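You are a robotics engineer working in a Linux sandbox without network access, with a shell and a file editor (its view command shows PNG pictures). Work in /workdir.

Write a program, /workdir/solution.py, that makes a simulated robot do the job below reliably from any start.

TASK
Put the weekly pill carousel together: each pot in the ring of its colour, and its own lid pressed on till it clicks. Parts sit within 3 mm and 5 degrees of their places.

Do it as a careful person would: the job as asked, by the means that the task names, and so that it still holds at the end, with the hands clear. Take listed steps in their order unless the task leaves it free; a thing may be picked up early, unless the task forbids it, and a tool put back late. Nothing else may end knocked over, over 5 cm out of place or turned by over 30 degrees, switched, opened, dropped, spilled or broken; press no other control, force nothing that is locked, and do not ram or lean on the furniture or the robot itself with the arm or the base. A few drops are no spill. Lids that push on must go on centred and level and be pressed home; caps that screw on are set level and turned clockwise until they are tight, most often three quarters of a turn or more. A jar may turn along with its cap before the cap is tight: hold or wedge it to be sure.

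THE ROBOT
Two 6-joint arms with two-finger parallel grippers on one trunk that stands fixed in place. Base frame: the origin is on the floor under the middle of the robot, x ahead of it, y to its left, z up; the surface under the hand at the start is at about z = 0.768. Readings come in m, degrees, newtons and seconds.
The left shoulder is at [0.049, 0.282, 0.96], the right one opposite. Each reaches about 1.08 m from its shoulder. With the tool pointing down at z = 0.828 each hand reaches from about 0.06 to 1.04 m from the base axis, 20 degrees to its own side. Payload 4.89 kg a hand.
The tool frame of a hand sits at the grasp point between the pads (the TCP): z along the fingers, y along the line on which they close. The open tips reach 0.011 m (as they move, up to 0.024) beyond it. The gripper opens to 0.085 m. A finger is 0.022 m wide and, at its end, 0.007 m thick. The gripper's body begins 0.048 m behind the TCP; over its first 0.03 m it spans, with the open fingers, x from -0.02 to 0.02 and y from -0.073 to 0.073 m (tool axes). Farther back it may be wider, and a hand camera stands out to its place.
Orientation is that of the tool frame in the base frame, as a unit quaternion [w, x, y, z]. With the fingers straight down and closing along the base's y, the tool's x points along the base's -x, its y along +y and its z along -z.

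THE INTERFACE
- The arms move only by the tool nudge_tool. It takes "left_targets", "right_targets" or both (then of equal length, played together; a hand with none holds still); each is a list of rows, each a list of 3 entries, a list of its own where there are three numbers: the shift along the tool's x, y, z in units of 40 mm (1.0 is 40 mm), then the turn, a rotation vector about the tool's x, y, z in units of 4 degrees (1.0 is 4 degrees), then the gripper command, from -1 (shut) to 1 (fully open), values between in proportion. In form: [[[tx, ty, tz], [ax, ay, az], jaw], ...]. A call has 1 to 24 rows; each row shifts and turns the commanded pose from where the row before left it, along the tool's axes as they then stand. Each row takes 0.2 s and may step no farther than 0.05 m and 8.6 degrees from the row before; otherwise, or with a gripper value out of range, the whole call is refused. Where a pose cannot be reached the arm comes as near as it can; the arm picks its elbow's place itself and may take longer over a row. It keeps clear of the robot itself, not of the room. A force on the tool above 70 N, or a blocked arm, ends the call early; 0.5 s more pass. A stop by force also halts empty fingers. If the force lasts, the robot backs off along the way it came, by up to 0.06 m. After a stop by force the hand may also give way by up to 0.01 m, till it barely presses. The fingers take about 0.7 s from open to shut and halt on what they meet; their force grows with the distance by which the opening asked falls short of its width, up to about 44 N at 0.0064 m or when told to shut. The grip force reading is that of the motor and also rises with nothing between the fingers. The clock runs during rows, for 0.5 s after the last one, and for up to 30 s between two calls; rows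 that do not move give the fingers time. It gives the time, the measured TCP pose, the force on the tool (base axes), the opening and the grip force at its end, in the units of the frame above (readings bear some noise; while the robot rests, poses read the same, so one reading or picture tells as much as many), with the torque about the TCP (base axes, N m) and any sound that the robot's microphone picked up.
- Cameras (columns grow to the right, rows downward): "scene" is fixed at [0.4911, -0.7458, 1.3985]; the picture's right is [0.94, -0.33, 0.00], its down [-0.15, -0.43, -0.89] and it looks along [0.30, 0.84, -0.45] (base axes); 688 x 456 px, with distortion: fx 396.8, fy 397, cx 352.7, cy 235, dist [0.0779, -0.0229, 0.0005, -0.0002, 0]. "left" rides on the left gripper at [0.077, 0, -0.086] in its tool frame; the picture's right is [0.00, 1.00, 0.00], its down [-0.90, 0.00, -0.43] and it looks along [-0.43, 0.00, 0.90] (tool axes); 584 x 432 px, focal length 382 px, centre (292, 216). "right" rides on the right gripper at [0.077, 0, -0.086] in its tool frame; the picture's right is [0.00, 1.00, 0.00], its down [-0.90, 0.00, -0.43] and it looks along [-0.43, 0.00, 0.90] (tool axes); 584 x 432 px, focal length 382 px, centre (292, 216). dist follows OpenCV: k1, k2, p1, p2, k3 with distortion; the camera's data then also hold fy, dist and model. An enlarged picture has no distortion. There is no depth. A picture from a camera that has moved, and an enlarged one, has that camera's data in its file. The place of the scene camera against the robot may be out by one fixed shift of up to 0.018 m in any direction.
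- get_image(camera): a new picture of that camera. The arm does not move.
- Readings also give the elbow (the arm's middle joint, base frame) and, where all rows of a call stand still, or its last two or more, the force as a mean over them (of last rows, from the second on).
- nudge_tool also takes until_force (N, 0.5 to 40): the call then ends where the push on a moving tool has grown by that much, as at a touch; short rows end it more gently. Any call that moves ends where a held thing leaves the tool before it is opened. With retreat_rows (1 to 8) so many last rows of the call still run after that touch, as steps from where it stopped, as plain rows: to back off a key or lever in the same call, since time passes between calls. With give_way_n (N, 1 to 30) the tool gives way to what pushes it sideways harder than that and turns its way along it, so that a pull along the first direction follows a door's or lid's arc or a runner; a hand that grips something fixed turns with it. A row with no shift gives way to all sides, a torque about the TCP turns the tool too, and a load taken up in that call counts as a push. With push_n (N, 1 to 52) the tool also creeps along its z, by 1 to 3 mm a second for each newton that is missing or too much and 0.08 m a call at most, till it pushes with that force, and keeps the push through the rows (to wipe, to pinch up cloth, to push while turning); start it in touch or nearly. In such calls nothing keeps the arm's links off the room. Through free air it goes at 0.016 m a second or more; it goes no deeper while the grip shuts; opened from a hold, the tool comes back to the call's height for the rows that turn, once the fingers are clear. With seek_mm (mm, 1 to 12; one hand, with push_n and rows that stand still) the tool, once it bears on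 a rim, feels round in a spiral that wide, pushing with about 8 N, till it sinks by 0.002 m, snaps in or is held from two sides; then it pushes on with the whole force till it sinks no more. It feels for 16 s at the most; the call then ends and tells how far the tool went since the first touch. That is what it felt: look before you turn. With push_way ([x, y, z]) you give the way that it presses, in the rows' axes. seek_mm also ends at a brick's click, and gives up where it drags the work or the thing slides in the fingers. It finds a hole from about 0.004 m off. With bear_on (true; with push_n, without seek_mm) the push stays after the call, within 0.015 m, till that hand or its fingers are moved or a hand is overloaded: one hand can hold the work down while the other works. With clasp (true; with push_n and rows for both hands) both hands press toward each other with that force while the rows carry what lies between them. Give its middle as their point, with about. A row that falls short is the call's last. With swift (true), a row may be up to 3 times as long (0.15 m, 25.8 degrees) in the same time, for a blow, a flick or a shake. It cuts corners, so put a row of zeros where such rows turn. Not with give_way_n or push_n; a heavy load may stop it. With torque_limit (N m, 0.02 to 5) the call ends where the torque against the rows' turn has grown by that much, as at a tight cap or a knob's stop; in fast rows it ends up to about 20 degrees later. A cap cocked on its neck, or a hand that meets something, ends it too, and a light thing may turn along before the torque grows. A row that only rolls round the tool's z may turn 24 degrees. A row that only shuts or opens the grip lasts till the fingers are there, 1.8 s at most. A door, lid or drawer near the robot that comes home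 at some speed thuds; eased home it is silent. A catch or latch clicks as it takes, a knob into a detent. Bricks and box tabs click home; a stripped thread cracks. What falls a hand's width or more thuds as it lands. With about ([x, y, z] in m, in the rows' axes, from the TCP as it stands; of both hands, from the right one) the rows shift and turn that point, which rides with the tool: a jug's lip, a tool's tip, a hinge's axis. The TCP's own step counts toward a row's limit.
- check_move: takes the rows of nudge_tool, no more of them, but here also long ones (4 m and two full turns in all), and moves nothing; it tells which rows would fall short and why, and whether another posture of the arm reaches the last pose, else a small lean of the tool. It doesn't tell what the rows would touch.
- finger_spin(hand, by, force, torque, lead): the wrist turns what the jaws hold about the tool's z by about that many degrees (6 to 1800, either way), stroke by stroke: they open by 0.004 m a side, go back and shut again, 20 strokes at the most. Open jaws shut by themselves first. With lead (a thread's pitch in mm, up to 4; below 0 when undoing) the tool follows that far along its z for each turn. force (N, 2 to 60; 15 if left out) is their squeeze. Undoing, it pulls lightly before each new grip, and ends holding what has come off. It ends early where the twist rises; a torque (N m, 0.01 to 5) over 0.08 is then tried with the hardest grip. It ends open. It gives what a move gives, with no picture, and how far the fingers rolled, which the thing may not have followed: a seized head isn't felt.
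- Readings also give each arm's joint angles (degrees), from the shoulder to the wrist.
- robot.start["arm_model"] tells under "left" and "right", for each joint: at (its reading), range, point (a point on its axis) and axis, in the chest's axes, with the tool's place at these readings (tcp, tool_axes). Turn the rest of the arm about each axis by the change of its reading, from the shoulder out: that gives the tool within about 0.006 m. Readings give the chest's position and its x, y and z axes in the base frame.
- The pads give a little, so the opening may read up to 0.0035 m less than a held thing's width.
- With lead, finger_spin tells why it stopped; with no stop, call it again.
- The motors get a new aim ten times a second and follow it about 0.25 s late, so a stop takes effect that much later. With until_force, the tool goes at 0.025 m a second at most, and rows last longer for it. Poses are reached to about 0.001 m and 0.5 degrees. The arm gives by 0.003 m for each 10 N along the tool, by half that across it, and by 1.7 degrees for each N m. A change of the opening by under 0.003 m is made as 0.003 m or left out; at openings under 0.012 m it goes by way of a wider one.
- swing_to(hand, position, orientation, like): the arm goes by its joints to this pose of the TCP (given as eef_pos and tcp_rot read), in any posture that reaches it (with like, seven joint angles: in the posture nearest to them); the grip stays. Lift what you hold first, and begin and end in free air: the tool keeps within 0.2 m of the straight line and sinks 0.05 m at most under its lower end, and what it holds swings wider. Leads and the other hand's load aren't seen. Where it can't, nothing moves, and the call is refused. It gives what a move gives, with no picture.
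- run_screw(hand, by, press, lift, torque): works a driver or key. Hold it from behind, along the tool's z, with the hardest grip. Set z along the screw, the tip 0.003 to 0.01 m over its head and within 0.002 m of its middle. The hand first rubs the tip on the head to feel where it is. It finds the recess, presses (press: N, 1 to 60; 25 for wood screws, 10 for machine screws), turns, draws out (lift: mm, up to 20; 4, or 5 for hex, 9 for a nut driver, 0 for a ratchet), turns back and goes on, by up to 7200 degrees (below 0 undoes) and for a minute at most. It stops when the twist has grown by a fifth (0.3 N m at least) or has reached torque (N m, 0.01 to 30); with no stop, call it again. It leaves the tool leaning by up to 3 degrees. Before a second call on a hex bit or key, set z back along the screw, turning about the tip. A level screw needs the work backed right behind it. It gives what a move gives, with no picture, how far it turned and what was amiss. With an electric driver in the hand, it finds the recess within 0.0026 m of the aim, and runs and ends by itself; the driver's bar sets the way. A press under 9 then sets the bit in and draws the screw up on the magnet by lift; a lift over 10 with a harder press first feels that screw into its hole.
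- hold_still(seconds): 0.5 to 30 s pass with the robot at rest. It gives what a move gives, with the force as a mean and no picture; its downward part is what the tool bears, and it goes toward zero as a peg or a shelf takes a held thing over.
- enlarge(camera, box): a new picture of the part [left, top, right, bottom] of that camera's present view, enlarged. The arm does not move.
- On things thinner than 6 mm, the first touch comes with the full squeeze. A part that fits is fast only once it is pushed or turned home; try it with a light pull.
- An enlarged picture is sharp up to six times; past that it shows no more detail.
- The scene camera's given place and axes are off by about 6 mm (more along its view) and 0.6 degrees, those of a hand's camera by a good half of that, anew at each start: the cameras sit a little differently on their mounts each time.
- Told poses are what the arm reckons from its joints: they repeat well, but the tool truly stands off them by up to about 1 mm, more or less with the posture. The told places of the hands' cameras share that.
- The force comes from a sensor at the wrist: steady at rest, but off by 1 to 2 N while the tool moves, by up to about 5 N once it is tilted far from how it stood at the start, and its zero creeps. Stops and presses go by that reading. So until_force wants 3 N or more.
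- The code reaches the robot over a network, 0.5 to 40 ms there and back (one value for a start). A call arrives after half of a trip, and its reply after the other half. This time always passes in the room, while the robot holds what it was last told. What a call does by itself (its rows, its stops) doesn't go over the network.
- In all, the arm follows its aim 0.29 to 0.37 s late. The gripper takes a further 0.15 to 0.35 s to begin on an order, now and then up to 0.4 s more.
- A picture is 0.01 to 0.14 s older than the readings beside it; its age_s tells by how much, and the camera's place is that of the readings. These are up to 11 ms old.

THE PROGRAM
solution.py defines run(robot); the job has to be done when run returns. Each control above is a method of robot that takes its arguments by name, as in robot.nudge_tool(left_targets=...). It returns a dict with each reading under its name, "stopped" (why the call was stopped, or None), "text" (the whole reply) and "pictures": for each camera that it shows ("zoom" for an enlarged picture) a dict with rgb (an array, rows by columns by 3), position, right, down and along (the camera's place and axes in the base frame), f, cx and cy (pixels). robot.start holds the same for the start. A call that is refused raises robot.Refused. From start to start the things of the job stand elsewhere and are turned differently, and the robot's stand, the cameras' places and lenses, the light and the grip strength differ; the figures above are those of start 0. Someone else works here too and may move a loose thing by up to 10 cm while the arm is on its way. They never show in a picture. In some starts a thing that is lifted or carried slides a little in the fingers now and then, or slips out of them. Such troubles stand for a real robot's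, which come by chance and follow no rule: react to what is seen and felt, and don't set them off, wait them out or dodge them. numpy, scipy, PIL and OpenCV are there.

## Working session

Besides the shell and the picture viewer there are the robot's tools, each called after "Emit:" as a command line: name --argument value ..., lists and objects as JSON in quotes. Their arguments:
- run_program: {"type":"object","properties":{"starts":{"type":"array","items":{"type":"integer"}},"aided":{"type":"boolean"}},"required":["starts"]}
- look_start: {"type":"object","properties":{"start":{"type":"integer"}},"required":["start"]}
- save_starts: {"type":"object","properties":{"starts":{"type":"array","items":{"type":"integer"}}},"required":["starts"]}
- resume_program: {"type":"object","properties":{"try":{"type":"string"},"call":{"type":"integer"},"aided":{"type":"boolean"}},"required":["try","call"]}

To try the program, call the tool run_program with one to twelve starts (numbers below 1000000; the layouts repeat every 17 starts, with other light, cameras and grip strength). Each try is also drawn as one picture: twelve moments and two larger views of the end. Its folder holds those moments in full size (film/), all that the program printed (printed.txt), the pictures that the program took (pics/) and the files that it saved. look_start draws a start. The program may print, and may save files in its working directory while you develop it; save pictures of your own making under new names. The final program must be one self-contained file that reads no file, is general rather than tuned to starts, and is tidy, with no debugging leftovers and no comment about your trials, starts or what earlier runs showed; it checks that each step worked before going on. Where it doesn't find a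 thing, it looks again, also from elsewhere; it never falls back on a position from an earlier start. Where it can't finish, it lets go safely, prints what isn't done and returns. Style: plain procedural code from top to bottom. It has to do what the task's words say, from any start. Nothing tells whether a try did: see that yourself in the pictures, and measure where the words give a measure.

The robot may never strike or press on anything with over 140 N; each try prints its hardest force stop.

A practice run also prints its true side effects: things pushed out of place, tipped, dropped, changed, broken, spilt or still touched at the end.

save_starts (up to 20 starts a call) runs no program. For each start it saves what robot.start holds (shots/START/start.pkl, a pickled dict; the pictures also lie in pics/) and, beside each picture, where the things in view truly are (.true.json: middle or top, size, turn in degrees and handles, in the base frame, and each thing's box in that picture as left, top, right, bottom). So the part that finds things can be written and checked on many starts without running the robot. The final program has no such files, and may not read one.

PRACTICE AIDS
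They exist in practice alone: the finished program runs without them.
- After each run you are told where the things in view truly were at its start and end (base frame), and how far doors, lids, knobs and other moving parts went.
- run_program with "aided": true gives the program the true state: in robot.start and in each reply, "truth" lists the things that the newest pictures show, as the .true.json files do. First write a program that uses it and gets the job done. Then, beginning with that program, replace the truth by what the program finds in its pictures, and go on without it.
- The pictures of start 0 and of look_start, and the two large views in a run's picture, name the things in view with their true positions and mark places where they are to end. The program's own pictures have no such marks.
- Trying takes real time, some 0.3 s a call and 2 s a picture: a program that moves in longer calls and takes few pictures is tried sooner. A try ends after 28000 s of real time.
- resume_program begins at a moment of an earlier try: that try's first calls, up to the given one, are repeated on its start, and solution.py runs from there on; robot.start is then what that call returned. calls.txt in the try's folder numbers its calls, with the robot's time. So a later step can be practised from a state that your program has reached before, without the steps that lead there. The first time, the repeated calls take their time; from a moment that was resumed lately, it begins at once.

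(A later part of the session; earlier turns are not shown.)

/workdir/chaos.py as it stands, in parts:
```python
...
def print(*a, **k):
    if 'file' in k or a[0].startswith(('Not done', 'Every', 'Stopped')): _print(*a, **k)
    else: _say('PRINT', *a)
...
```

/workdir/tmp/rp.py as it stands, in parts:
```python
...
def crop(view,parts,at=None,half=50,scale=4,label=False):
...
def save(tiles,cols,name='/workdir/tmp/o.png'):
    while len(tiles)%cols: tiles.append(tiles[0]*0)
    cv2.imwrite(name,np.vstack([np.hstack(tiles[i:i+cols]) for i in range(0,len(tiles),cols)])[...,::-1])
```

```bash
cd /workdir && sed -n 880,1190p core.py; cat devwrap.py chaos.py
```

```text
    """The direction nearest to straight up in which open fingers slide off a part."""
    return unit(UP - rotation[:, 1] * rotation[2, 1])


def check_grip(hand, kind):
    if abs(opening(hand) - 2 * SHAPES[kind][0]) > 0.004:
        raise Trouble("it is not in the fingers")


def reach_round(hand, hold, part):
    """Hover over the part, look once more, and feel down till the open fingers stand round it.
    Tells whether it was still there."""
    kind, key = part["kind"], (part["kind"], part["colour"])
    width = world["jaw"][hand] = open_width(kind)
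    position, rotation = best_pose(hand, hold, part, width)[1]
    try:
        travel(hand, (position + 0.045 * UP, rotation))
        view = look(hand)
        joint = fit_part(world["views"] + [view], part, reach=6)[0]
        part, match = fit_part([view], joint, shift=0.0005, tilt=0.01, twist=0.01, reach=6)
        if match < 0.45 or norm(part["at"] - joint["at"]) > 0.003:
            return False
        world["loose"][key] = part
        refresh([view])
        pose = best_pose(hand, hold, part, width, near=rotation)[1]
        if pose is None:
            return False
        position, rotation = pose
        start = position + (0.022 if kind == "pot" else 0.016) * way_out(rotation)
        hover = start * [1, 1, 0] + (position[2] + 0.045) * UP, rotation
        hop(hand, hover, HIGH_PASS if abs(yaw_of(rotation) - yaw_of(measured(hand)[1])) > 20 else 0)
        if feel_to(hand, start, rotation, 0.004) or feel_to(hand, position, rotation, 0.002):
            here = measured(hand)[0]
            if norm(here - position) > (0.005 if kind == "pot" else 0.0025):
                raise Trouble("a finger met something on the way down")
            move(hand, (here + 0.001 * UP, rotation))
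    except Trouble:
        world["blocked"].append((position, rotation))
        raise
    return True


def take(hand, hold, part):
    """Grip a part and lift it."""
    kind, key = part["kind"], (part["kind"], part["colour"])
    if not reach_round(hand, hold, part):
        raise Trouble("it is no longer where it was")
    position, rotation = world["aim"][hand]
    world["last seen"][key] = world["loose"].pop(key)["at"]
    world["held"][hand] = hold
    set_jaw(hand, 0)
    check_grip(hand, kind)
    move(hand, (position + 0.02 * UP, rotation), step=0.008)


def carry(hand, pose):
    """Carry the held part just high enough to clear the carousel; turn the hand only when half way."""
    position, rotation = world["aim"][hand]
    path = (position, rotation), ((position + pose[0]) / 2, rotation), pose
    move(hand, *[raised(hand, waypoint, LOW_PASS) for waypoint in path], step=0.02)
    check_grip(hand, world["held"][hand]["kind"])


def see_hold(hand, view):
    """Measure how the part sits in the fingers now."""
    position, rotation = view["pose"]
    hold = world["held"][hand]
    part, match = fit_part([view], carried(hold, rotation, position), shift=0.004, tilt=0.2, reach=20)
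    if match < 0.7:
        guesses = [solid(hold["kind"], hold["colour"], hold["at"] + [x, 0, z], turn(LEFT, slant) @ hold["axis"])
                   for x, z, slant in itertools.product((-0.007, 0, 0.007), (-0.007, 0, 0.007), (-25, 0, 25))]
        part, match = max((fit_part([view], carried(guess, rotation, position), shift=0.004, reach=20)
                           for guess in guesses), key=lambda t: t[1])
    if match < 0.4:
        raise Trouble("it cannot be made out in the fingers")
    world["held"][hand] = carried(part, rotation.T, -position @ rotation)


def has_slid(hand, view):
    """Whether the held part has left the place in the fingers where it was measured last."""
    position, rotation = view["pose"]
    part = carried(world["held"][hand], rotation, position)
    _, _, distance, found = match_edges(view, [part], all_but(part["kind"], part["colour"]), 6)
    return np.sum(found & (np.abs(distance) < 2.4)) < 0.6 * len(found)


def placing_pose(hand, goal, near=None):
    cost, pose = best_pose(hand, world["held"][hand], goal, open_width(goal["kind"]) - 0.003, near)
    if cost > 80:
        raise Trouble("it cannot be put there as it is held")
    return pose


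def let_go(hand):
    """Open the fingers a little and draw them off the part."""
    hold = world["held"].pop(hand)
    position, rotation = measured(hand)
    part = carried(hold, rotation, position)
    world["last seen"][part["kind"], part["colour"]] = part["at"]
    set_jaw(hand, max(opening(hand) + 0.005, open_width(hold["kind"]) - 0.003))
    move(hand, (position + 0.025 * way_out(rotation), rotation), step=0.008)
    return part


def set_down(hand, goal):
    """Put the held part on the worktop, to take it anew."""
    position, rotation = placing_pose(hand, goal)
    carry(hand, (position, rotation))
    see_hold(hand, look(hand))
    position, rotation = placing_pose(hand, goal, rotation)
    move(hand, (position + 0.06 * UP, rotation), (position + 0.014 * UP, rotation), step=0.015)
    feel_to(hand, position - 0.006 * UP, rotation, 0.001)
    world["loose"][goal["kind"], goal["colour"]] = let_go(hand)


def see_seat(hand, view):
    """Measure the held part's seat. Gives the part as it is to sit there, or None."""
    position, rotation = view["pose"]
    held = carried(world["held"][hand], rotation, position)
    kind, colour = held["kind"], held["colour"]
    if not track_carousel(view, [held]):
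        return None
    goal = seat(kind, colour)
    under = world["rings"][NAMES.index(colour)] if kind == "pot" else seat("pot", colour)
    (exact,), match = fit([view], [under], all_but(under["kind"], colour) + [held],
                          shift=np.array([1, 1, 0.1]) * 0.001, tilt=0.001, reach=6)
    return carried(goal, np.eye(3), exact["at"] - under["at"]) if match > 0.5 else goal


def insert(hand, kind, colour):
    """Bring the held part over its seat, lower it till it rests there, and let go.
    Part and seat are measured in one picture, so that the camera's errors cancel."""
    for attempt in range(5):
        goal = seat(kind, colour)
        rotation = placing_pose(hand, goal)[1]
        carry(hand, view_pose(hand, goal["at"], 0.18 if kind == "pot" else 0.155, yaw_of(rotation), off_axis=15))
        view = look(hand)
        see_hold(hand, view)
        seen = see_seat(hand, view)
        if seen is None:
            carry(hand, view_pose(hand, hub(), 0.32, off_axis=15))
            see_seat(hand, look(hand))
        if seen is None or norm(seen["at"] - goal["at"]) > 0.01:
            continue
        position, rotation = placing_pose(hand, seen, rotation)
        up = seen["axis"]
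        carry(hand, (position, rotation))
        if feel_to(hand, position + ENTRY[kind] * up, rotation, 0.004):
            check_grip(hand, kind)
            continue
        view = look(hand)
        again = see_seat(hand, view)
        if again is None or norm(again["at"] - seen["at"]) > 0.002 or (attempt < 3 and has_slid(hand, view)):
            continue
        feel_to(hand, position - 0.005 * up, rotation, 0.001)
        check_grip(hand, kind)
        if (measured(hand)[0] - position) @ up < 0.003:
            let_go(hand)
            return
    raise Trouble("it does not go into its seat")


def sits_home(views, kind, colour):
    """Whether the views show the part centred and level on its seat."""
    goal = seat(kind, colour)
    part, match = fit_part(views, goal, shift=0.003, tilt=0.06, reach=10)
    aside, above, tilt = offsets(part, goal)
    return match > 0.5 and aside < 0.0028 and abs(above) < 0.0035 and tilt < 5


def press(hand, colour):
    """Press a lid in its middle with the shut finger tips, harder and harder, till it clicks."""
    goal = seat("lid", colour)
    tips = [solid("lid", colour, [0, -0.0065 * np.sign(lean), tip_z(0)], turn(AHEAD, lean) @ -UP)
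            for lean in range(-35, 36, 5)]
    top = carried(goal, np.eye(3), 0.006 * goal["axis"])
    pose = min((best_pose(hand, tip, top, 0, measured(hand)[1]) for tip in tips), key=lambda t: t[0])[1]
    if pose is None:
        raise Trouble("it is out of reach for pressing")
    (position, rotation), up = pose, goal["axis"]
    set_jaw(hand, 0)
    hop(hand, (position + 0.007 * up, rotation), LOW_PASS)
    unloaded = force(hand)
    if not feel_to(hand, position - 0.008 * up, rotation, 0.0015):
        raise Trouble("the fingers did not meet it")
    touch = aim = world["aim"][hand][0]
    for _ in range(20):
        load = force(hand) - unloaded
        push = load @ up
        if world["clicked"] or push > HARDEST_PRESS or (touch - measured(hand)[0]) @ up > 0.008:
            break
        aim = aim - 0.003 * up + 0.0002 * (load - push * up)
        if play(hand, line(world["aim"][hand], (aim, rotation), 0.002)):
            break
    play(hand, line(world["aim"][hand], (touch, rotation), 0.005))
    move(hand, (touch + 0.02 * up, rotation))
    if not world["clicked"]:
        raise Trouble("it did not click")


def recover():
    """After trouble: put down what is still held, note where a lost part fell, and lift the hands."""
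    for hand in SIDE:
        if hand in world["held"]:
            hold = world["held"][hand]
            set_jaw(hand, 0)
            if opening(hand) > 0.006:
                rotation = measured(hand)[1]
                points = np.vstack([rim_points(hold), hand_points(opening(hand))]) @ rotation.T
                position = free_spot(hold) - (rotation @ hold["at"]) * [1, 1, 0] - points[:, 2].min() * UP
                if abs(opening(hand) - 2 * SHAPES[hold["kind"]][0]) < 0.004:
                    carry(hand, (position, rotation))
                    feel_to(hand, position - 0.015 * UP, rotation, 0.002)
            part = let_go(hand)
            world["last seen"][part["kind"], part["colour"]] = part["at"] * [1, 1, 0] + (world["top"] + 0.02) * UP
        if hand not in world["parked"]:
            move(hand, raised(hand, world["aim"][hand], LOW_PASS))
    world["shaken"] = False


def assemble(kind, colour):
    """Get one part home, trying anew from a fresh look whenever a step fails."""
    key, pauses, presses = (kind, colour), 0, 0
    world["blocked"], world["clicked"] = [], False
    for _ in range(14):
        try:
            if world["shaken"]:
                recover()
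            part = locate(kind, colour)
            hand = nearer_hand(part["at"])
            if presses > 1 or norm(part["at"] - seat(*key)["at"]) > 0.004 or not sits_home(world["views"], *key):
                hand, hold, goal, final = plan(part, may_pause=pauses == 0)
                take(hand, hold, part)
                world["clicked"], presses = False, 0
                if not final:
                    set_down(hand, goal)
                    pauses += 1
                    continue
                insert(hand, kind, colour)
            world["loose"].pop(key, None)
            world["last seen"][key] = seat(*key)["at"]
            travel(hand, view_pose(hand, seat(*key)["at"], 0.165, yaw_of(measured(hand)[1]), off_axis=28), LOW_PASS)
            view = look(hand)
            if not (track_carousel(view, [seat(*key)]) and sits_home([view], *key)):
                raise Trouble("it does not sit right")
            if kind == "lid":
                presses += 1
                press(hand, colour)
            world["home"].append(key)
            return
        except (Trouble, world["robot"].Refused) as trouble:
            print(f"{colour} {kind}: {trouble}")
            world["shaken"], pauses = True, 0


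def review():
    """Look the carousel over from two sides, and strike from the list what is not home after all."""
    hand, views = nearer_hand(hub()), []
    world["jaw"][hand] = FULL_OPEN
    for yaw in (40, -40):
        travel(hand, view_pose(hand, hub() + 0.02 * UP, 0.22, yaw, lean=10))
        views.append(look(hand))
        track_carousel(views[-1])
    for kind, colour in list(world["home"]):
        covered = kind == "pot" and ("lid", colour) in world["home"] and sits_home(views, "lid", colour)
        if not covered and not sits_home(views, kind, colour):
            print(f"{colour} {kind}: it is not home after all")
            world["last seen"][kind, colour] = seat(kind, colour)["at"]
            world["home"].remove((kind, colour))


def withdraw(rest):
    """Put down whatever is still held, and take both hands back to where they began."""
    for _ in range(3):
        try:
            recover()
            for hand in SIDE:
                park(hand)
            for hand in SIDE:
                move(hand, rest[hand])
            return
        except (Trouble, world["robot"].Refused) as trouble:
            print(f"On the way back: {trouble}")


def run(robot):
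    world.clear()
    world.update({
        "robot": robot, "start": robot.start, "reading": robot.start, "top": ROUGH_TOP_Z,
        "jaw": dict.fromkeys(SIDE, FULL_OPEN), "mount": dict.fromkeys(SIDE, np.zeros(6)), "gains": {},
        "parked": set(), "views": [], "work area": [], "held": {}, "loose": {}, "last seen": {}, "home": [],
        "clicked": False, "shaken": False,
    })
    rest = {hand: measured(hand) for hand in SIDE}
    world["aim"] = dict(rest)
    try:
        get_ready()
        for kind in ("pot", "lid"):
            for _ in range(2):
                todo = [c for c in ORDER if (kind, c) not in world["home"] and (kind == "pot" or ("pot", c) in world["home"])]
                for colour in todo:
                    assemble(kind, colour)
                if world["shaken"]:
                    recover()
                if todo:
                    review()
    except (Trouble, robot.Refused) as trouble:
        print(f"Stopped: {trouble}")
    withdraw(rest)
    missing = [f"{colour} {kind}" for kind in ("pot", "lid") for colour in ORDER if (kind, colour) not in world["home"]]
    print("Not done: " + ", ".join(missing) if missing else "Every pot is in its ring and every lid has clicked on.")


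# ======== development logging
import pickle as _pk, time as _tm, traceback as _tb
np.set_printoptions(precision=1, suppress=True, linewidth=200)
_F = open('dbg.txt', 'w'); _REC = []
def _say(*a): print(f"[{len(_REC)}]", *a, file=_F, flush=True)
def _fmt(x):
    if isinstance(x, dict) and 'kind' in x: return f"<{x['colour']} {x['kind']} {x['at']*1e3} ax{np.round(x['axis']*57.3,1)}>"
    if isinstance(x, dict): return 'V'
    if isinstance(x, (list, tuple)): return '(' + ','.join(_fmt(y) for y in x[:4]) + ')'
    if isinstance(x, np.ndarray) and x.shape == (3, 3): return f"yaw{yaw_of(x):.0f}lean{angle(x[:,2],-UP):.0f}"
    if isinstance(x, np.ndarray): return str(x*1e3) if x.size < 8 else 'A'
    if isinstance(x, float): return f"{x:.4g}"
    return str(x)
def _wrap(name):
    f = globals()[name]
    def g(*a, **k):
        try: r = f(*a, **k)
        except Exception as e:
            _say(name, _fmt(a), 'RAISED', repr(e)); raise
        extra = ''
        if name == 'feel_to': extra = f"off{(measured(a[0])[0]-a[1])*1e3}"; a = a[:1] + a[2:]
        if name == 'take': extra = 'AT ' + _fmt(world['last seen'][a[2]['kind'], a[2]['colour']]) + f" w{opening(a[0])} t{world['reading']['time_s']}"; a = a[:1]
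        if name == 'see_hold': extra = _fmt(world['held'][a[0]]); _say(name, extra); return r
        _say(name, _fmt(a), '->', _fmt(r), extra); return r
    globals()[name] = g
for _n in 'mount_error locate plan take see_hold see_seat has_slid feel_to set_down insert sits_home press recover inspect assemble'.split(): _wrap(_n)
_off = offsets
def offsets(a, b):
    r = _off(a, b); _say('  offsets', a['colour'], a['kind'], np.array(r)*[1e3, 1e3, 1]); return r
class _Rob:
    def __init__(s, r): s.r = r; s.start = r.start; s.Refused = r.Refused
    def __getattr__(s, n):
        def g(**k):
            r = getattr(s.r, n)(**k); _REC.append((n, k, r))
            ex = [l[:150] for l in r['text'].split('\n') if not l.startswith(('left_', 'right_', 'chest', 'time', 'taken', 'stops so far', 'hardest press')) and 'joints allow' not in l and 'as much as was asked' not in l]
            F = [r.get(h + '_force', [0]) for h in SIDE]
            if ex or max(map(norm, F)) > 8: _say('   robot:', ex, max(F, key=norm), r.get(('left' if 'left_targets' in k else 'right')+'_eef_pos'), r.get('time_s'))
            return r
        return g
_run = run
def run(robot):
    t = _tm.process_time()
    try: _run(_Rob(robot))
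    finally:
        _say('cpu', _tm.process_time() - t)
        _pk.dump((robot.start, _REC), open('rec.pkl', 'wb'))

# ======== practice only: open the fingers in mid-carry, to exercise the recovery
import builtins as _b
_print = _b.print
def print(*a, **k):
    if 'file' in k or a[0].startswith(('Not done', 'Every', 'Stopped')): _print(*a, **k)
    else: _say('PRINT', *a)
_rng = None; _dropped = set(); _take0 = take; _play0 = play; _armed = [None]
def take(hand, hold, part):
    global _rng
    if _rng is None: _rng = np.random.default_rng(int(world['start']['pictures']['left']['rgb'].sum()))
    _take0(hand, hold, part)
    key = part['kind'], part['colour']
    if key not in _dropped and _rng.random() < 0.45: _armed[0] = int(_rng.integers(5, 22))
    _dropped.add(key)
def play(hand, poses, **o):
    if o.get('until_force') == 10: return _play0(hand, poses, **o)
    if _armed[0] is None or o or hand not in world['held']:
        _armed[0] = None
        return _play0(hand, poses, **o)
    n = _armed[0]
    if n >= len(poses):
        _armed[0] -= len(poses); return _play0(hand, poses)
    _armed[0] = None
    if n > 1 and _play0(hand, poses[:n - 1]): return True
    world['jaw'][hand] = 0.055
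    _play0(hand, poses[max(n - 1, 0):n + 2])
    world['jaw'][hand] = 0
    _say('DROP', world['held'][hand]['kind'], world['held'][hand]['colour'], _fmt(measured(hand)[0] - hub()))
    world['reading']['stopped'] = 'practice drop'; world['aim'][hand] = measured(hand)
    return True
```

```bash
cd /workdir && grep -n "blue" runs/011_start22/dbg.txt | head -40 | cut -c1-260; echo; grep -n "blue" runs/011_start50/dbg.txt | head -30 | cut -c1-260
```

```text
78:[159] inspect (pot,blue,[847.6 187.2 775.7]) -> <blue pot [848.3 187.4 775.2] ax[12.8  0.4 55.9]> 
79:[159] locate (pot,blue) -> <blue pot [848.3 187.4 775.2] ax[12.8  0.4 55.9]> 
80:[159] plan (<blue pot [848.3 187.4 775.2] ax[12.8  0.4 55.9]>) -> (left,<blue pot [ 3.8  0.  25.3] ax[-24.2   0.  -51.9]>,<blue pot [680.5 -74.6 785.7] ax[-0.   0.  57.3]>,True) 
85:[169] insert (left,pot,blue) RAISED Trouble('stopped in row 16 (left hand): the held thing left the tool; the commanded pose is now the measured one')
86:[169] PRINT blue pot: stopped in row 16 (left hand): the held thing left the tool; the commanded pose is now the measured one
89:[177] inspect (pot,blue,[720.4 -54.4 773.3]) -> None 
90:[194] inspect (pot,blue,[ 656.1 -520.2  771.3]) -> None 
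91:[199] inspect (pot,blue,[ 635.3 -616.5  771.3]) -> None 
92:[212] locate (pot,blue) RAISED Trouble('it was not found')
93:[212] PRINT blue pot: it was not found
95:[217] inspect (pot,blue,[720.4 -54.4 773.3]) -> None 
96:[234] inspect (pot,blue,[ 655.9 -520.   771.3]) -> None 
97:[239] inspect (pot,blue,[ 635.8 -615.7  771.3]) -> None 
98:[252] locate (pot,blue) RAISED Trouble('it was not found')
99:[252] PRINT blue pot: it was not found
101:[257] inspect (pot,blue,[720.4 -54.4 773.3]) -> None 
102:[274] inspect (pot,blue,[ 655.8 -519.9  771.3]) -> None 
103:[279] inspect (pot,blue,[ 635.4 -615.8  771.3]) -> None 
104:[292] locate (pot,blue) RAISED Trouble('it was not found')
105:[292] PRINT blue pot: it was not found
107:[297] inspect (pot,blue,[720.4 -54.4 773.3]) -> None 
108:[314] inspect (pot,blue,[ 655.7 -520.2  771.3]) -> None 
109:[319] inspect (pot,blue,[ 635.3 -615.9  771.3]) -> None 
110:[332] locate (pot,blue) RAISED Trouble('it was not found')
111:[332] PRINT blue pot: it was not found
113:[337] inspect (pot,blue,[720.4 -54.4 773.3]) -> None 
114:[354] inspect (pot,blue,[ 654.4 -519.1  771.3]) -> None 
115:[359] inspect (pot,blue,[ 634.3 -614.8  771.3]) -> None 
116:[372] locate (pot,blue) RAISED Trouble('it was not found')
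117:[372] PRINT blue pot: it was not found
119:[377] inspect (pot,blue,[720.4 -54.4 773.3]) -> None 
120:[394] inspect (pot,blue,[ 655.5 -519.8  771.3]) -> None 
121:[399] inspect (pot,blue,[ 635.1 -615.4  771.3]) -> None 
122:[412] locate (pot,blue) RAISED Trouble('it was not found')
123:[412] PRINT blue pot: it was not found
125:[417] inspect (pot,blue,[720.4 -54.4 773.3]) -> None 
126:[434] inspect (pot,blue,[ 656.3 -519.9  771.3]) -> None 
127:[439] inspect (pot,blue,[ 636.8 -616.   771.3]) -> None 
128:[452] locate (pot,blue) RAISED Trouble('it was not found')
129:[452] PRINT blue pot: it was not found

95:[200] inspect (pot,blue,[975.5 139.6 794.4]) -> <blue pot [974.7 140.1 794.7] ax[-0.8 -0.2 57.3]> 
96:[200] locate (pot,blue) -> <blue pot [974.7 140.1 794.7] ax[-0.8 -0.2 57.3]> 
97:[200] plan (<blue pot [974.7 140.1 794.7] ax[-0.8 -0.2 57.3]>) -> (left,<blue pot [ 2.3  0.  25.8] ax[-14.8   0.  -55.3]>,<blue pot [832.3 -31.1 802. ] ax[-0.2  0.  57.3]>,True) 
101:[209] DROP pot blue [-20.9  60.8  98.6]
102:[209] insert (left,pot,blue) RAISED Trouble('practice drop')
103:[209] PRINT blue pot: practice drop
105:[219] inspect (pot,blue,[861.   -2.2 789.8]) -> <blue pot [841.9  61.3 793.9] ax[-12.6  55.9  -0.4]> 
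106:[225] inspect (pot,blue,[841.9  61.3 793.9]) -> <blue pot [841.8  61.3 793.8] ax[-11.4  56.1   0.2]> 
107:[225] locate (pot,blue) -> <blue pot [841.8  61.3 793.8] ax[-11.4  56.1   0.2]> 
108:[225] plan (<blue pot [841.8  61.3 793.8] ax[-11.4  56.1   0.2]>) -> (left,<blue pot [ 6.9  0.  22.9] ax[-43.9   0.  -36.8]>,<blue pot [721.6  40.  787.5] ax[ 0.   0.  57.3]>,False) 
112:[235] see_hold <blue pot [ 3.7  0.2 29.1] ax[-43.9  -0.3 -36.9]>
114:[239] set_down (left,<blue pot [721.6  40.  787.5] ax[ 0.   0.  57.3]>) -> None 
115:[243] inspect (pot,blue,[720.6  39.7 788.5]) -> <blue pot [720.5  39.6 788.6] ax[-0.8 -0.3 57.3]> 
116:[243] locate (pot,blue) -> <blue pot [720.5  39.6 788.6] ax[-0.8 -0.3 57.3]> 
117:[243] plan (<blue pot [720.5  39.6 788.6] ax[-0.8 -0.3 57.3]>) -> (left,<blue pot [ 0.   0.  26.1] ax[  0.    0.  -57.3]>,<blue pot [832.5 -31.6 801.2] ax[-0.2  0.1 57.3]>,True) 
122:[251] insert (left,pot,blue) RAISED Trouble('stopped in row 12 (left hand): the held thing left the tool; the commanded pose is now the measured one')
123:[251] PRINT blue pot: stopped in row 12 (left hand): the held thing left the tool; the commanded pose is now the measured one
126:[259] inspect (pot,blue,[854.7 -13.6 789.8]) -> None 
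127:[276] inspect (pot,blue,[ 755.  -469.2  787.8]) -> None 
128:[280] inspect (pot,blue,[ 787.3 -506.   787.8]) -> None 
129:[293] locate (pot,blue) RAISED Trouble('it was not found')
130:[293] PRINT blue pot: it was not found
132:[298] inspect (pot,blue,[854.7 -13.6 789.8]) -> None 
133:[315] inspect (pot,blue,[ 755.3 -468.3  787.8]) -> None 
134:[319] inspect (pot,blue,[ 788.7 -505.8  787.8]) -> None 
135:[332] locate (pot,blue) RAISED Trouble('it was not found')
136:[332] PRINT blue pot: it was not found
138:[337] inspect (pot,blue,[854.7 -13.6 789.8]) -> None 
139:[354] inspect (pot,blue,[ 755.6 -468.5  787.8]) -> None 
140:[358] inspect (pot,blue,[ 788.2 -505.4  787.8]) -> None 
```

View /workdir/start0/pics/000_scene.png

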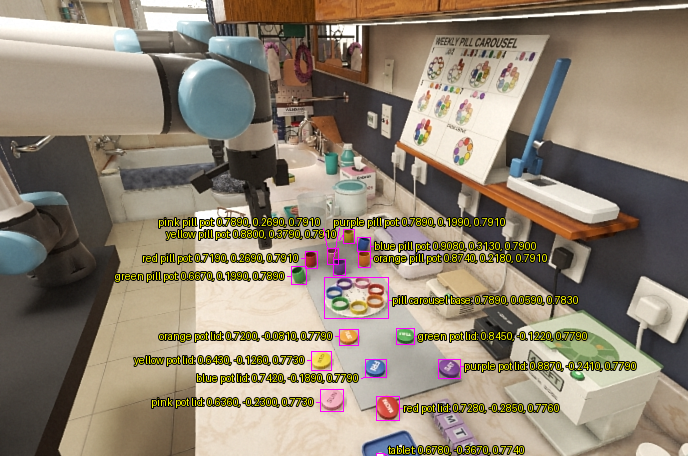

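```bash
cd /workdir && sed -n 76,92p runs/011_start22/dbg.txt | cut -c1-360; echo; sed -n 115,130p runs/011_start50/dbg.txt | cut -c1-360; sed -n 160,180p runs/011_start22/calls.txt | cut -c1-200; grep -l thud runs/*/dbg.txt; grep -h -i "heard\|sound" runs/011*/dbg.txt | sed 's/.*robot: //' | cut -c1-80 | sort | uniq -c | sort -rn | head
```

```text
[155] sits_home ((V),pot,green) -> True 
[155] assemble (pot,green) -> None 
[159] inspect (pot,blue,[847.6 187.2 775.7]) -> <blue pot [848.3 187.4 775.2] ax[12.8  0.4 55.9]> 
[159] locate (pot,blue) -> <blue pot [848.3 187.4 775.2] ax[12.8  0.4 55.9]> 
[159] plan (<blue pot [848.3 187.4 775.2] ax[12.8  0.4 55.9]>) -> (left,<blue pot [ 3.8  0.  25.3] ax[-24.2   0.  -51.9]>,<blue pot [680.5 -74.6 785.7] ax[-0.   0.  57.3]>,True) 
[164] feel_to (left,yaw25lean13,0.004) -> False off[-0.1  0.1 -0.3]
[165] feel_to (left,yaw25lean13,0.002) -> False off[ 0.3  0.2 -1. ]
[167] take (left) -> None AT [848.  187.9 775.5] w0.0351 t268.9
[169]    robot: ['stopped in row 16 (left hand): the held thing left the tool; the commanded pose is now the measured one'] [-0.6, 0.3, 0.2] [0.723, -0.0569, 0.8709] 275.9
[169] insert (left,pot,blue) RAISED Trouble('stopped in row 16 (left hand): the held thing left the tool; the commanded pose is now the measured one')
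[169] PRINT blue pot: stopped in row 16 (left hand): the held thing left the tool; the commanded pose is now the measured one
[171]    robot: ['heard: thud, thud'] [-0.4, 0.2, 0.3] [0.7229, -0.0571, 0.8708] 279.0
[173] recover () -> None 
[177] inspect (pot,blue,[720.4 -54.4 773.3]) -> None 
[194] inspect (pot,blue,[ 656.1 -520.2  771.3]) -> None 
[199] inspect (pot,blue,[ 635.3 -616.5  771.3]) -> None 
[212] locate (pot,blue) RAISED Trouble('it was not found')

[243] inspect (pot,blue,[720.6  39.7 788.5]) -> <blue pot [720.5  39.6 788.6] ax[-0.8 -0.3 57.3]> 
[243] locate (pot,blue) -> <blue pot [720.5  39.6 788.6] ax[-0.8 -0.3 57.3]> 
[243] plan (<blue pot [720.5  39.6 788.6] ax[-0.8 -0.3 57.3]>) -> (left,<blue pot [ 0.   0.  26.1] ax[  0.    0.  -57.3]>,<blue pot [832.5 -31.6 801.2] ax[-0.2  0.1 57.3]>,True) 
[247] feel_to (left,yaw-0lean0,0.004) -> False off[ 0.2 -0.2  0.2]
[248] feel_to (left,yaw-0lean0,0.002) -> False off[-0.1 -0.4  0.1]
[250] take (left) -> None AT [720.7  39.8 787.4] w0.0357 t447.5
[251]    robot: ['stopped in row 12 (left hand): the held thing left the tool; the commanded pose is now the measured one'] [-1.4, 1.0, 0.2] [0.8531, -0.0126, 0.8896] 450.5
[251] insert (left,pot,blue) RAISED Trouble('stopped in row 12 (left hand): the held thing left the tool; the commanded pose is now the measured one')
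[251] PRINT blue pot: stopped in row 12 (left hand): the held thing left the tool; the commanded pose is now the measured one
[253]    robot: ['heard: thud'] [-1.1, 0.5, 0.0] [0.8531, -0.0126, 0.8896] 453.7
[255] recover () -> None 
[259] inspect (pot,blue,[854.7 -13.6 789.8]) -> None 
[276] inspect (pot,blue,[ 755.  -469.2  787.8]) -> None 
[280] inspect (pot,blue,[ 787.3 -506.   787.8]) -> None 
[293] locate (pot,blue) RAISED Trouble('it was not found')
[293] PRINT blue pot: it was not found
160 254.9 s nudge_tool
161 259.4 s nudge_tool
162 259.4 s get_image
163 260.8 s nudge_tool
164 262.7 s nudge_tool
165 265.6 s nudge_tool
166 267.4 s nudge_tool
167 268.9 s nudge_tool
168 272.3 s nudge_tool
169 275.9 s nudge_tool
170 277.1 s nudge_tool
171 279.0 s nudge_tool
172 280.5 s nudge_tool
173 281.4 s nudge_tool
174 283.9 s nudge_tool
175 283.9 s get_image
176 286.0 s nudge_tool
177 286.1 s get_image
178 290.4 s nudge_tool
179 293.9 s nudge_tool
180 293.9 s get_image
runs/011_start22/dbg.txt
runs/011_start50/dbg.txt
      1 ['heard: thud, thud'] [-0.4, 0.2, 0.3] [0.7229, -0.0571, 0.8708] 279.0
      1 ['heard: thud'] [-1.1, 0.5, 0.0] [0.8531, -0.0126, 0.8896] 453.7
      1 ['heard: snap'] [1.5, -0.7, 15.5] [0.8884, 0.1343, 0.8481] 657.1
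      1 ['heard: snap'] [0.5, -1.6, 20.0] [0.843, 0.1183, 0.8479] 971.5
      1 ['heard: snap'] [0.4, -1.7, 17.8] [0.8492, 0.035, 0.8489] 923.8
      1 ['heard: snap'] [0.3, 0.0, 17.8] [0.845, 0.0551, 0.8511] 475.1
      1 ['heard: snap'] [0.2, 0.4, 16.0] [0.9299, 0.1057, 0.8479] 711.1
      1 ['heard: snap'] [0.1, 0.5, 16.4] [0.8816, 0.0171, 0.8353] 896.6
      1 ['heard: snap'] [0.0, -0.2, 21.6] [0.7665, 0.0828, 0.8448] 891.3
      1 ['heard: snap'] [-5.1, -3.0, 25.4] [0.7667, -0.0508, 0.8324] 2212.8
```

```bash
cd /workdir && grep -c "left the tool" runs/*/dbg.txt | grep -v ":0"; grep -h -B6 "RAISED Trouble('stopped in row.*left the tool" runs/0{07,08,09,10,11}*/dbg.txt | grep "take\|robot:\|RAISED" | cut -c1-250
```

```text
runs/008_start13/dbg.txt:4
runs/008_start8/dbg.txt:2
runs/009_start0/dbg.txt:2
runs/010_start18/dbg.txt:4
runs/010_start21/dbg.txt:3
runs/011_start22/dbg.txt:6
runs/011_start25/dbg.txt:3
runs/011_start50/dbg.txt:3
[341] take (right,<pink lid [ 0.   0.  18.5] ax[  0.    0.  -57.3]>,<pink lid [ 591.8 -200.   784. ] ax[ 3.5 -3.7 57.1]>) -> None 
[342]    robot: ['stopped in row 8 (right hand): the held thing left the tool; the commanded pose is now the measured one'] [-0.8, 0.4, 1.3] 0.8181
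[342] insert (right,lid,pink) RAISED Trouble('stopped in row 8 (right hand): the held thing left the tool; the commanded pose is now the measured one')
[377] take (right,<pink lid [ 7.   0.  20.4] ax[32.9 -0.  46.9]>,<pink lid [ 533.7 -130.6  777.1] ax[ -6.7   0.9 -56.9]>) -> None 
[378]    robot: ['stopped in row 12 (right hand): the held thing left the tool; the commanded pose is now the measured one'] [-0.4, -0.6, -0.5] 0.8199
[378] set_down (right,<pink lid [565.1 -80.  795.1] ax[ -0.  -57.3  -0. ]>) RAISED Trouble('stopped in row 12 (right hand): the held thing left the tool; the commanded pose is now the measured one')
[211]    robot: ['stopped in row 3 (right hand): the held thing left the tool; the commanded pose is now the measured one'] [-0.1, 0.2, 0.0] 0.7942
[211] take (right,<red lid [ 3.8  0.  20.3] ax[-14.8   0.  -55.3]>,<red lid [ 926.1 -283.5  772.9] ax[ 3.1  0.9 57.2]>) RAISED Trouble('stopped in row 3 (right hand): the held thing left the tool; the commanded pose is now the measured one')
[163] take (left) -> None AT [789.6 268.7 791.5] w0.036 t262.2
[164]    robot: ['stopped in row 12 (left hand): the held thing left the tool; the commanded pose is now the measured one'] [-0.5, 0.4, 0.2] [0.8533, 0.096, 0.8872] 265.3
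[164] insert (left,pot,pink) RAISED Trouble('stopped in row 12 (left hand): the held thing left the tool; the commanded pose is now the measured one')
[103] take (right) -> None AT [707.6  20.2 778.8] w0.036 t173.9
[104]    robot: ['stopped in row 21 (right hand): the held thing left the tool; the commanded pose is now the measured one'] [-1.3, 0.8, -0.3] [0.6976, 0.0194, 0.8663] 178.6
[104] set_down (right,<red pot [707.9  20.  778.4] ax[ 0.   0.  57.3]>) RAISED Trouble('stopped in row 21 (right hand): the held thing left the tool; the commanded pose is now the measured one')
[371] take (right) -> None AT [ 809.3 -258.9  779.1] w0.0425 t579.2
[372]    robot: ['stopped in row 12 (right hand): the held thing left the tool; the commanded pose is now the measured one'] [-0.4, 0.7, 0.1] [0.7934, -0.0847, 0.8578] 582.2
[372] insert (right,lid,blue) RAISED Trouble('stopped in row 12 (right hand): the held thing left the tool; the commanded pose is now the measured one')
[167] take (left) -> None AT [848.  187.9 775.5] w0.0351 t268.9
[169]    robot: ['stopped in row 16 (left hand): the held thing left the tool; the commanded pose is now the measured one'] [-0.6, 0.3, 0.2] [0.723, -0.0569, 0.8709] 275.9
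[169] insert (left,pot,blue) RAISED Trouble('stopped in row 16 (left hand): the held thing left the tool; the commanded pose is now the measured one')
[1442] take (right) -> None AT [ 671.3 -247.8  765.3] w0.042 t2163.4
[1443]    robot: ['stopped in row 4 (right hand): the held thing left the tool; the commanded pose is now the measured one'] [-2.4, -0.6, 0.2] [0.6895, -0.2209, 0.8429] 2164.7
[1443] insert (right,lid,pink) RAISED Trouble('stopped in row 4 (right hand): the held thing left the tool; the commanded pose is now the measured one')
[248] take (left) -> None AT [965.5 138.9 793.8] w0.0355 t436.4
[249]    robot: ['stopped in row 9 (left hand): the held thing left the tool; the commanded pose is now the measured one'] [0.2, 1.4, -0.6] [0.8996, 0.0605, 0.8797] 438.8
[249] insert (left,pot,blue) RAISED Trouble('stopped in row 9 (left hand): the held thing left the tool; the commanded pose is now the measured one')
[250] take (left) -> None AT [720.7  39.8 787.4] w0.0357 t447.5
[251]    robot: ['stopped in row 12 (left hand): the held thing left the tool; the commanded pose is now the measured one'] [-1.4, 1.0, 0.2] [0.8531, -0.0126, 0.8896] 450.5
[251] insert (left,pot,blue) RAISED Trouble('stopped in row 12 (left hand): the held thing left the tool; the commanded pose is now the measured one')
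```

```bash
cd /workdir && cp core.py tmp/core_v4.py && cat > solution.py <<'E'
import time, numpy as np
def run(robot):
    for i in range(16):
        r = robot.get_image(camera="scene")
        t = r.get("truth")
        items = t if isinstance(t, list) else sum((v for v in t.values() if isinstance(v, list)), []) if isinstance(t, dict) else []
        print(r.get("time_s"), [ {k: v for k, v in x.items() if k in ('middle','top','size')} for x in items if 'blue pill' in str(x)][:1] or str(t)[:80])
        time.sleep(0.15)
E
```

```text
(no output)
```

Emit:
resume_program --try "011_start22" --call 169 --aided true

```text
start 22: the program ran to its end; ended at 279 s after 16 calls; force stops 0; side effects: week pot blue on the floor; picture: runs/012_start22/film.png
truly, at the start (base frame, m): pill carousel base middle [0.737, -0.097, 0.771], turned -87.0 degrees; red pill pot middle [0.657, 0.11, 0.779], turned -87.0 degrees; orange pill pot middle [0.795, 0.057, 0.779], turned -142.0 degrees; yellow pill pot middle [0.752, 0.218, 0.779], turned 174.0 degrees; green pill pot middle [0.61, 0.043, 0.777], turned -92.0 degrees; blue pill pot middle [0.848, 0.188, 0.776], turned 128.0 degrees; purple pill pot middle [0.73, 0.043, 0.779], turned -87.0 degrees; pink pill pot middle [0.727, 0.113, 0.779], turned -87.0 degrees; red pot lid middle [0.711, -0.437, 0.765], turned 135.0 degrees; orange pot lid middle [0.598, -0.376, 0.76], turned -102.0 degrees; yellow pot lid middle [0.591, -0.304, 0.76], turned -100.0 degrees; green pot lid middle [0.849, -0.301, 0.766], turned 168.0 degrees; blue pot lid middle [0.706, -0.363, 0.766], turned 25.0 degrees; purple pot lid middle [0.823, -0.414, 0.766], turned 19.0 degrees; pink pot lid middle [0.671, -0.248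, 0.766], turned -14.0 degrees; water jug middle [0.736, 0.347, 0.823], turned 23.0 degrees
truly, at the end (base frame, m): pill carousel base middle [0.734, -0.098, 0.771], turned -88.0 degrees; red pill pot middle [0.792, -0.095, 0.787], turned -86.0 degrees; orange pill pot middle [0.771, -0.142, 0.787], turned -130.0 degrees; yellow pill pot middle [0.723, -0.155, 0.787], turned 172.0 degrees; green pill pot middle [0.682, -0.125, 0.787], turned -97.0 degrees; blue pill pot middle [0.246, -0.075, 0.056], turned -27.0 degrees; purple pill pot middle [0.731, 0.058, 0.779], turned -85.0 degrees; pink pill pot middle [0.727, 0.113, 0.779], turned -87.0 degrees; red pot lid middle [0.711, -0.437, 0.765], turned 135.0 degrees; orange pot lid middle [0.598, -0.376, 0.76], turned -102.0 degrees; yellow pot lid middle [0.591, -0.304, 0.76], turned -100.0 degrees; green pot lid middle [0.849, -0.301, 0.766], turned 168.0 degrees; blue pot lid middle [0.706, -0.363, 0.766], turned 25.0 degrees; purple pot lid middle [0.823, -0.414, 0.766], turned 19.0 degrees; pink pot lid middle [0.671, -0.248, 0.766], turned -14.0 degrees; carousel work board middle [0.737, -0.097, 0.758], turned -87.0 degrees
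truly, parts that move: ultraviolet sanitiser lid turns from 0 (shut) to 105 (open) degrees: -0 at the start, -0 to -0 on the way, -0 at the end; sunday lid turns from 0 (shut) to 115 (open) degrees: -0 at the start, -0 to -0 on the way, -0 at the end
None [{'size': [0.036, 0.036, 0.036]}]
None [{'size': [0.036, 0.036, 0.036]}]
None [{'size': [0.036, 0.036, 0.036]}]
None [{'size': [0.036, 0.036, 0.036]}]
None [{'size': [0.036, 0.036, 0.036]}]
None [{'size': [0.036, 0.036, 0.036]}]
None [{'size': [0.036, 0.036, 0.036]}]
None [{'size': [0.036, 0.036, 0.036]}]
None [{'size': [0.036, 0.036, 0.036]}]
None [{'size': [0.036, 0.036, 0.036]}]
None [{'size': [0.036, 0.036, 0.036]}]
None [{'size': [0.036, 0.036, 0.036]}]
None [{'size': [0.036, 0.036, 0.036]}]
None [{'size': [0.036, 0.036, 0.036]}]
None [{'size': [0.036, 0.036, 0.036]}]
None [{'size': [0.036, 0.036, 0.036]}]
```

```bash
cd /workdir && ls runs/012_start22/ runs/012_start22/pics | head -50; python3 -c "
from PIL import Image
import glob
fs=sorted(glob.glob('runs/012_start22/pics/*scene.png'))
print(len(fs))
ims=[Image.open(f).crop((120,180,520,420)) for f in fs[:12]]
W=Image.new('RGB',(1600,720))
for i,m in enumerate(ims): W.paste(m,((i%4)*400,(i//4)*240))
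W.save('tmp/o.png')"; head -c 900 shots/0/pics/*scene.true.json
```

```text
runs/012_start22/:
calls.txt
film
film.png
pics
printed.txt
solution.py

runs/012_start22/pics:
203_scene.json
203_scene.png
204_scene.json
204_scene.png
205_scene.json
205_scene.png
206_scene.json
206_scene.png
207_scene.json
207_scene.png
208_scene.json
208_scene.png
209_scene.json
209_scene.png
210_scene.json
210_scene.png
211_scene.json
211_scene.png
212_scene.json
212_scene.png
213_scene.json
213_scene.png
214_scene.json
214_scene.png
215_scene.json
215_scene.png
216_scene.json
216_scene.png
217_scene.json
217_scene.png
218_scene.json
218_scene.png
16
{"time_s": 0.0, "things": [{"name": "pill carousel base", "centre": [0.789, 0.059, 0.783], "size": [0.168, 0.168, 0.02], "yaw": -90.0, "tilt": 0, "foot_top_z": [0.773, 0.793], "box": [324, 277, 388, 318]}, {"name": "red pill pot", "centre": [0.719, 0.269, 0.791], "size": [0.036, 0.036, 0.036], "yaw": -90.0, "tilt": 0, "foot_top_z": [0.773, 0.809], "box": [305, 251, 317, 268]}, {"name": "orange pill pot", "centre": [0.874, 0.218, 0.791], "size": [0.036, 0.036, 0.036], "yaw": 174.0, "tilt": 0, "foot_top_z": [0.773, 0.809], "box": [358, 251, 370, 267]}, {"name": "yellow pill pot", "centre": [0.88, 0.379, 0.791], "size": [0.036, 0.036, 0.036], "yaw": 105.0, "tilt": 0, "foot_top_z": [0.773, 0.809], "box": [343, 229, 354, 243]}, {"name": "green pill pot", "centre": [0.667, 0.199, 0.789], "size": [0.036, 0.036, 0.036], "yaw": -3.0, "tilt": 14, "foot_top_z": [0.767, 0.811], "box": [291, 266, 306
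```

View /workdir/tmp/o.png

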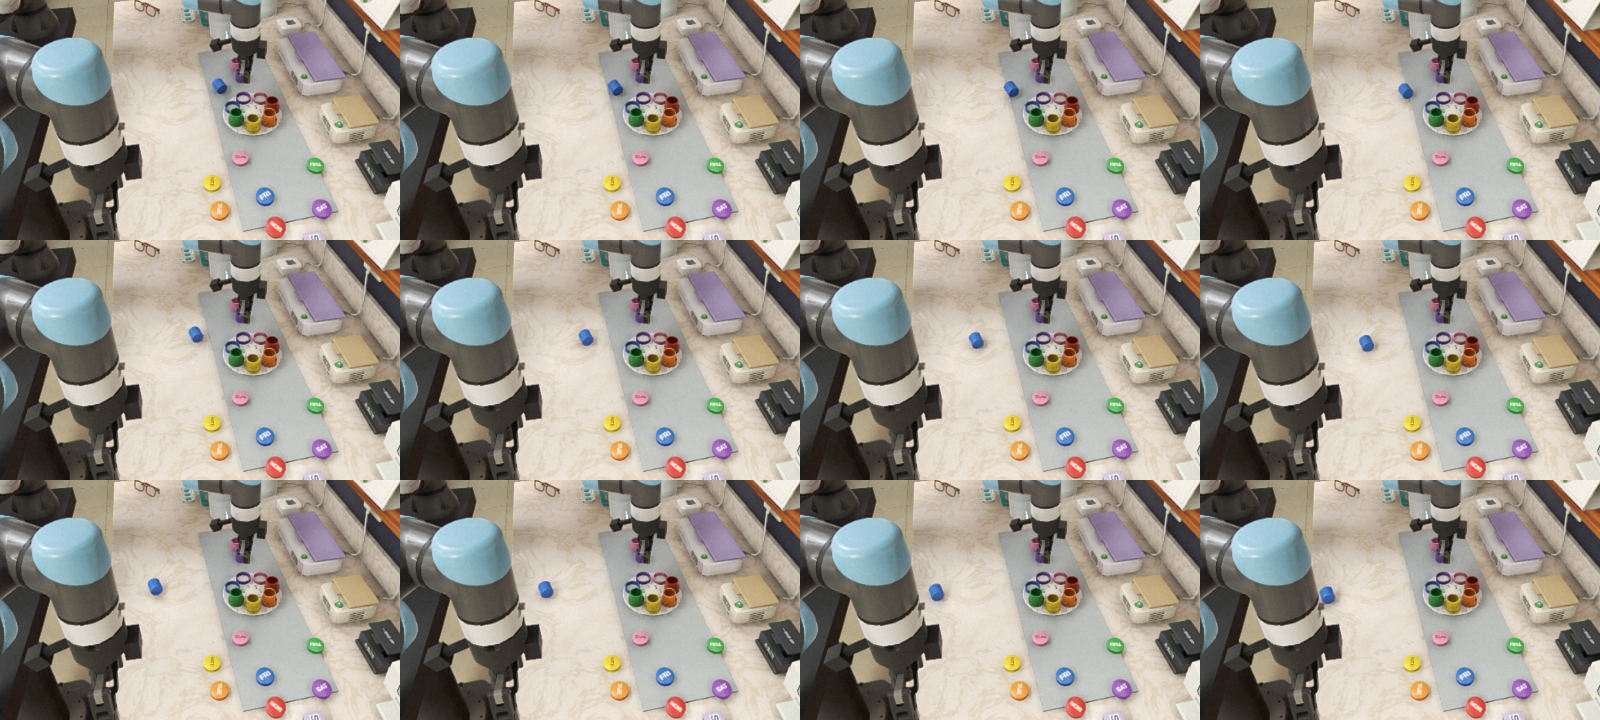

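```bash
cd /workdir && cat > tmp/drops.py <<'E'
import re,glob,numpy as np
rows=[]
for f in sorted(glob.glob('runs/01[01]_*/dbg.txt')):
    L=open(f).read().split('\n')
    for i,l in enumerate(L):
        m=re.search(r'DROP (\w+) (\w+) \[(.*)\]',l)
        if m:
            p=np.array(m[3].split(),float)
            res=None
            for k in L[i:i+40]:
                if f'locate ({m[1]},{m[2]})' in k:
                    a=re.search(r'\[([^\[\]]*)\] ax\[(.*)\]',k[8:]); res=(np.array(a[1].split(),float),np.array(a[2].split(),float)) if a else None; break
            rows.append((m[1],np.hypot(*p[:2]),p,res,f[5:16],m[2]))
for r in sorted(rows,key=lambda r:(r[0],r[1])):
    print(r[0],r[5],r[4],int(r[1]),r[2].astype(int),'tilt',None if r[3] is None else int(np.degrees(np.arccos(np.clip(r[3][1][2]/57.3,-1,1)))))
E
python3 tmp/drops.py; cat tmp/plan.py | head -70
```

```text
lid pink 010_start17 43 [ 26 -34  82] tilt 176
lid green 010_start25 54 [-37 -39  81] tilt 6
lid pink 010_start32 55 [ -7 -54  77] tilt 176
lid purple 011_start29 55 [11 54 95] tilt 176
lid yellow 010_start25 57 [-17 -54  69] tilt 7
lid green 011_start24 58 [-50 -29  69] tilt 8
lid green 011_start34 58 [-52 -25  70] tilt 7
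lid blue 011_start20 59 [-26  53  91] tilt 91
lid pink 010_start19 64 [52 38 69] tilt 176
lid orange 010_start17 66 [ 52 -42  89] tilt 176
lid red 011_start25 68 [ 58 -37  84] tilt 180
lid blue 011_start35 73 [-19 -71  90] tilt 0
lid green 010_start21 76 [ 12 -75  78] tilt 11
lid blue 011_start25 85 [ -4 -85  76] tilt 0
lid orange 010_start19 92 [ 40 -83  83] tilt 12
lid yellow 011_start50 92 [ 23 -89  86] tilt 0
lid orange 011_start20 102 [ 29 -98  81] tilt 19
lid purple 011_start22 104 [ 48 -92  73] tilt 0
lid red 010_start32 111 [  20 -109   77] tilt 3
lid red 011_start34 111 [  17 -110   81] tilt 3
lid yellow 010_start30 115 [  52 -103   83] tilt 14
lid orange 011_start24 120 [  25 -117   77] tilt 24
lid red 010_start17 126 [  13 -125   79] tilt 3
lid purple 011_start24 153 [  12 -153   69] tilt 0
lid blue 011_start34 176 [ -40 -172   71] tilt 3
lid purple 010_start30 178 [  32 -175   71] tilt 0
lid red 010_start18 227 [  69 -216   76] tilt 168
lid pink 010_start25 237 [ -44 -232   71] tilt 0
lid yellow 010_start32 262 [ -71 -252   69] tilt 3
pot green 011_start25 34 [-32 -11 101] tilt 44
pot green 010_start19 43 [-35 -25  91] tilt 87
pot purple 010_start18 51 [-42 -30  99] tilt 58
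pot blue 011_start34 52 [ 0 52 96] tilt 13
pot red 010_start25 52 [52 -3 87] tilt 10
pot yellow 011_start35 54 [34 42 98] tilt 90
pot orange 010_start21 55 [ 36 -41  88] tilt 0
pot green 011_start35 55 [ 30 -46 101] tilt 86
pot purple 010_start17 56 [ 1 56 88] tilt 46
pot orange 010_start32 56 [ 27 -49  92] tilt 105
pot red 011_start20 57 [57  1 89] tilt 0
pot pink 010_start32 57 [40 41 89] tilt 91
pot blue 011_start50 64 [-20  60  98] tilt 89
pot red 011_start29 67 [ 67   0 104] tilt 40
pot red 011_start24 68 [51 46 95] tilt 86
pot orange 011_start50 69 [ 50 -47 103] tilt 120
pot red 010_start18 72 [20 69 99] tilt 87
pot red 010_start32 75 [49 56 93] tilt 93
pot blue 010_start18 89 [32 83 88] tilt 0
pot pink 011_start34 101 [46 90 94] tilt 0
pot red 010_start19 105 [  8 104  90] tilt 90
pot blue 011_start24 145 [ 37 140  92] tilt 91
pot green 010_start30 148 [-143   37   90] tilt 0
pot yellow 011_start29 148 [  9 148  93] tilt 90
pot red 011_start25 151 [-13 150  89] tilt 91
pot blue 010_start19 159 [ 64 145  92] tilt 0
pot yellow 010_start17 216 [ 67 205  89] tilt 0
pot yellow 011_start22 220 [ 16 219  89] tilt 0
pot yellow 010_start25 267 [ 64 259  89] tilt 176
import sys,pickle,json,time;sys.path.insert(0,'.')
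from core import *
for i in range(17):
    T={}
    for c in ('scene','left','right'):
        for t in json.load(open(f'shots/{i}/pics/000_{c}.true.json'))['things']: T[t['name']]=t
    s=pickle.load(open(f'shots/{i}/start.pkl','rb'));b=T['pill carousel base']
    top=b['foot_top_z'][0]-0.006
    by=-87 if i==1 else b['yaw'];B=turn(UP,by+90);bc=np.array(b['centre'])
    world.update(start=s,top=top,home=[],loose={},blocked=[],views=[],overview=[])
    world['rings']=[solid('ring',c,bc+[0,0,0.004]+turn(UP,b['yaw']+90)@p) for c,p in zip(NAMES,RING_CIRCLE*circle(7))]
    for kind,n in (('pot',' pill pot'),('lid',' pot lid')):
        for c in NAMES:
            t=T[c+n];l=(t['centre']-bc)@B
            d=B@([np.sign(l[0]),0,0] if abs(l[0])-0.11>abs(l[1])-0.33 else [0,np.sign(l[1]),0])
            world['loose'][kind,c]=solid(kind,c,t['centre'],UP+d*np.tan(np.radians(t['tilt'])))
    world['work area']=[p['at'] for p in world['loose'].values()]
    import core
    core.free_spot=lambda p:np.array([bc[0]-0.22,0,top])
    out=[]
    for kind in ('pot','lid'):
        for c in ORDER:
            for mp in (True,False):
                p=world['loose'][kind,c];t=time.time()
                h,hold,goal,final=plan(p,mp)
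                c1,p1=best_pose(h,hold,p,open_width(kind));c2,p2=best_pose(h,hold,goal,open_width(kind)-.003)
                sl=np.degrees(np.arctan2(-hold['axis'][0],-hold['axis'][2]))
                P=p1[0]+hand_points(open_width(kind))@p1[1].T;L=(P-bc)@B;z=P[:,2]-top
                def box(c,sz,hh): return np.linalg.norm(np.maximum(np.c_[np.abs(L[:,:2]-c)-np.array(sz)/2,z-hh],0),axis=1).min()
                cl=min(np.hypot(np.maximum(np.hypot(L[:,0]+.005,L[:,1]-.435)-.052,0),np.maximum(z-.135,0)).min(),box((.226,.16),(.135,.25),.06))
                g1=min(gap_to(o,P).min() for o in all_but(kind,c));g2=min(gap_to(o,p2[0]+hand_points(open_width(kind)-.003)@p2[1].T).min() for o in all_but(kind,c) if o['colour']!=c)
                W=np.vstack([posture(h,*p1)[1],posture(h,*p2)[1]]);LW=(W-bc)@B
                jw=(np.hypot(np.maximum(np.hypot(LW[:,0]+.005,LW[:,1]-.435)-.052,0),np.maximum(W[:,2]-top-.135,0))-.06).min()
                if jw<.04 or c1+c2>8 or not final or cl<.012 or not mp: out.append(f"{c} {kind} {h[0]} b{sl:.0f} {'' if final else 'RELAY'} c{c1:.0f}+{c2:.0f} gap{g1*1e3:.0f},{g2*1e3:.1f} clut{cl*1e3:.0f} wr{jw*1e3:.0f}")
                if final: break
                world['loose'][kind,c]=goal
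            del world['loose'][kind,c];world['home'].append((kind,c))
    print(i,round(time.time()-t,1),' | '.join(out))
```

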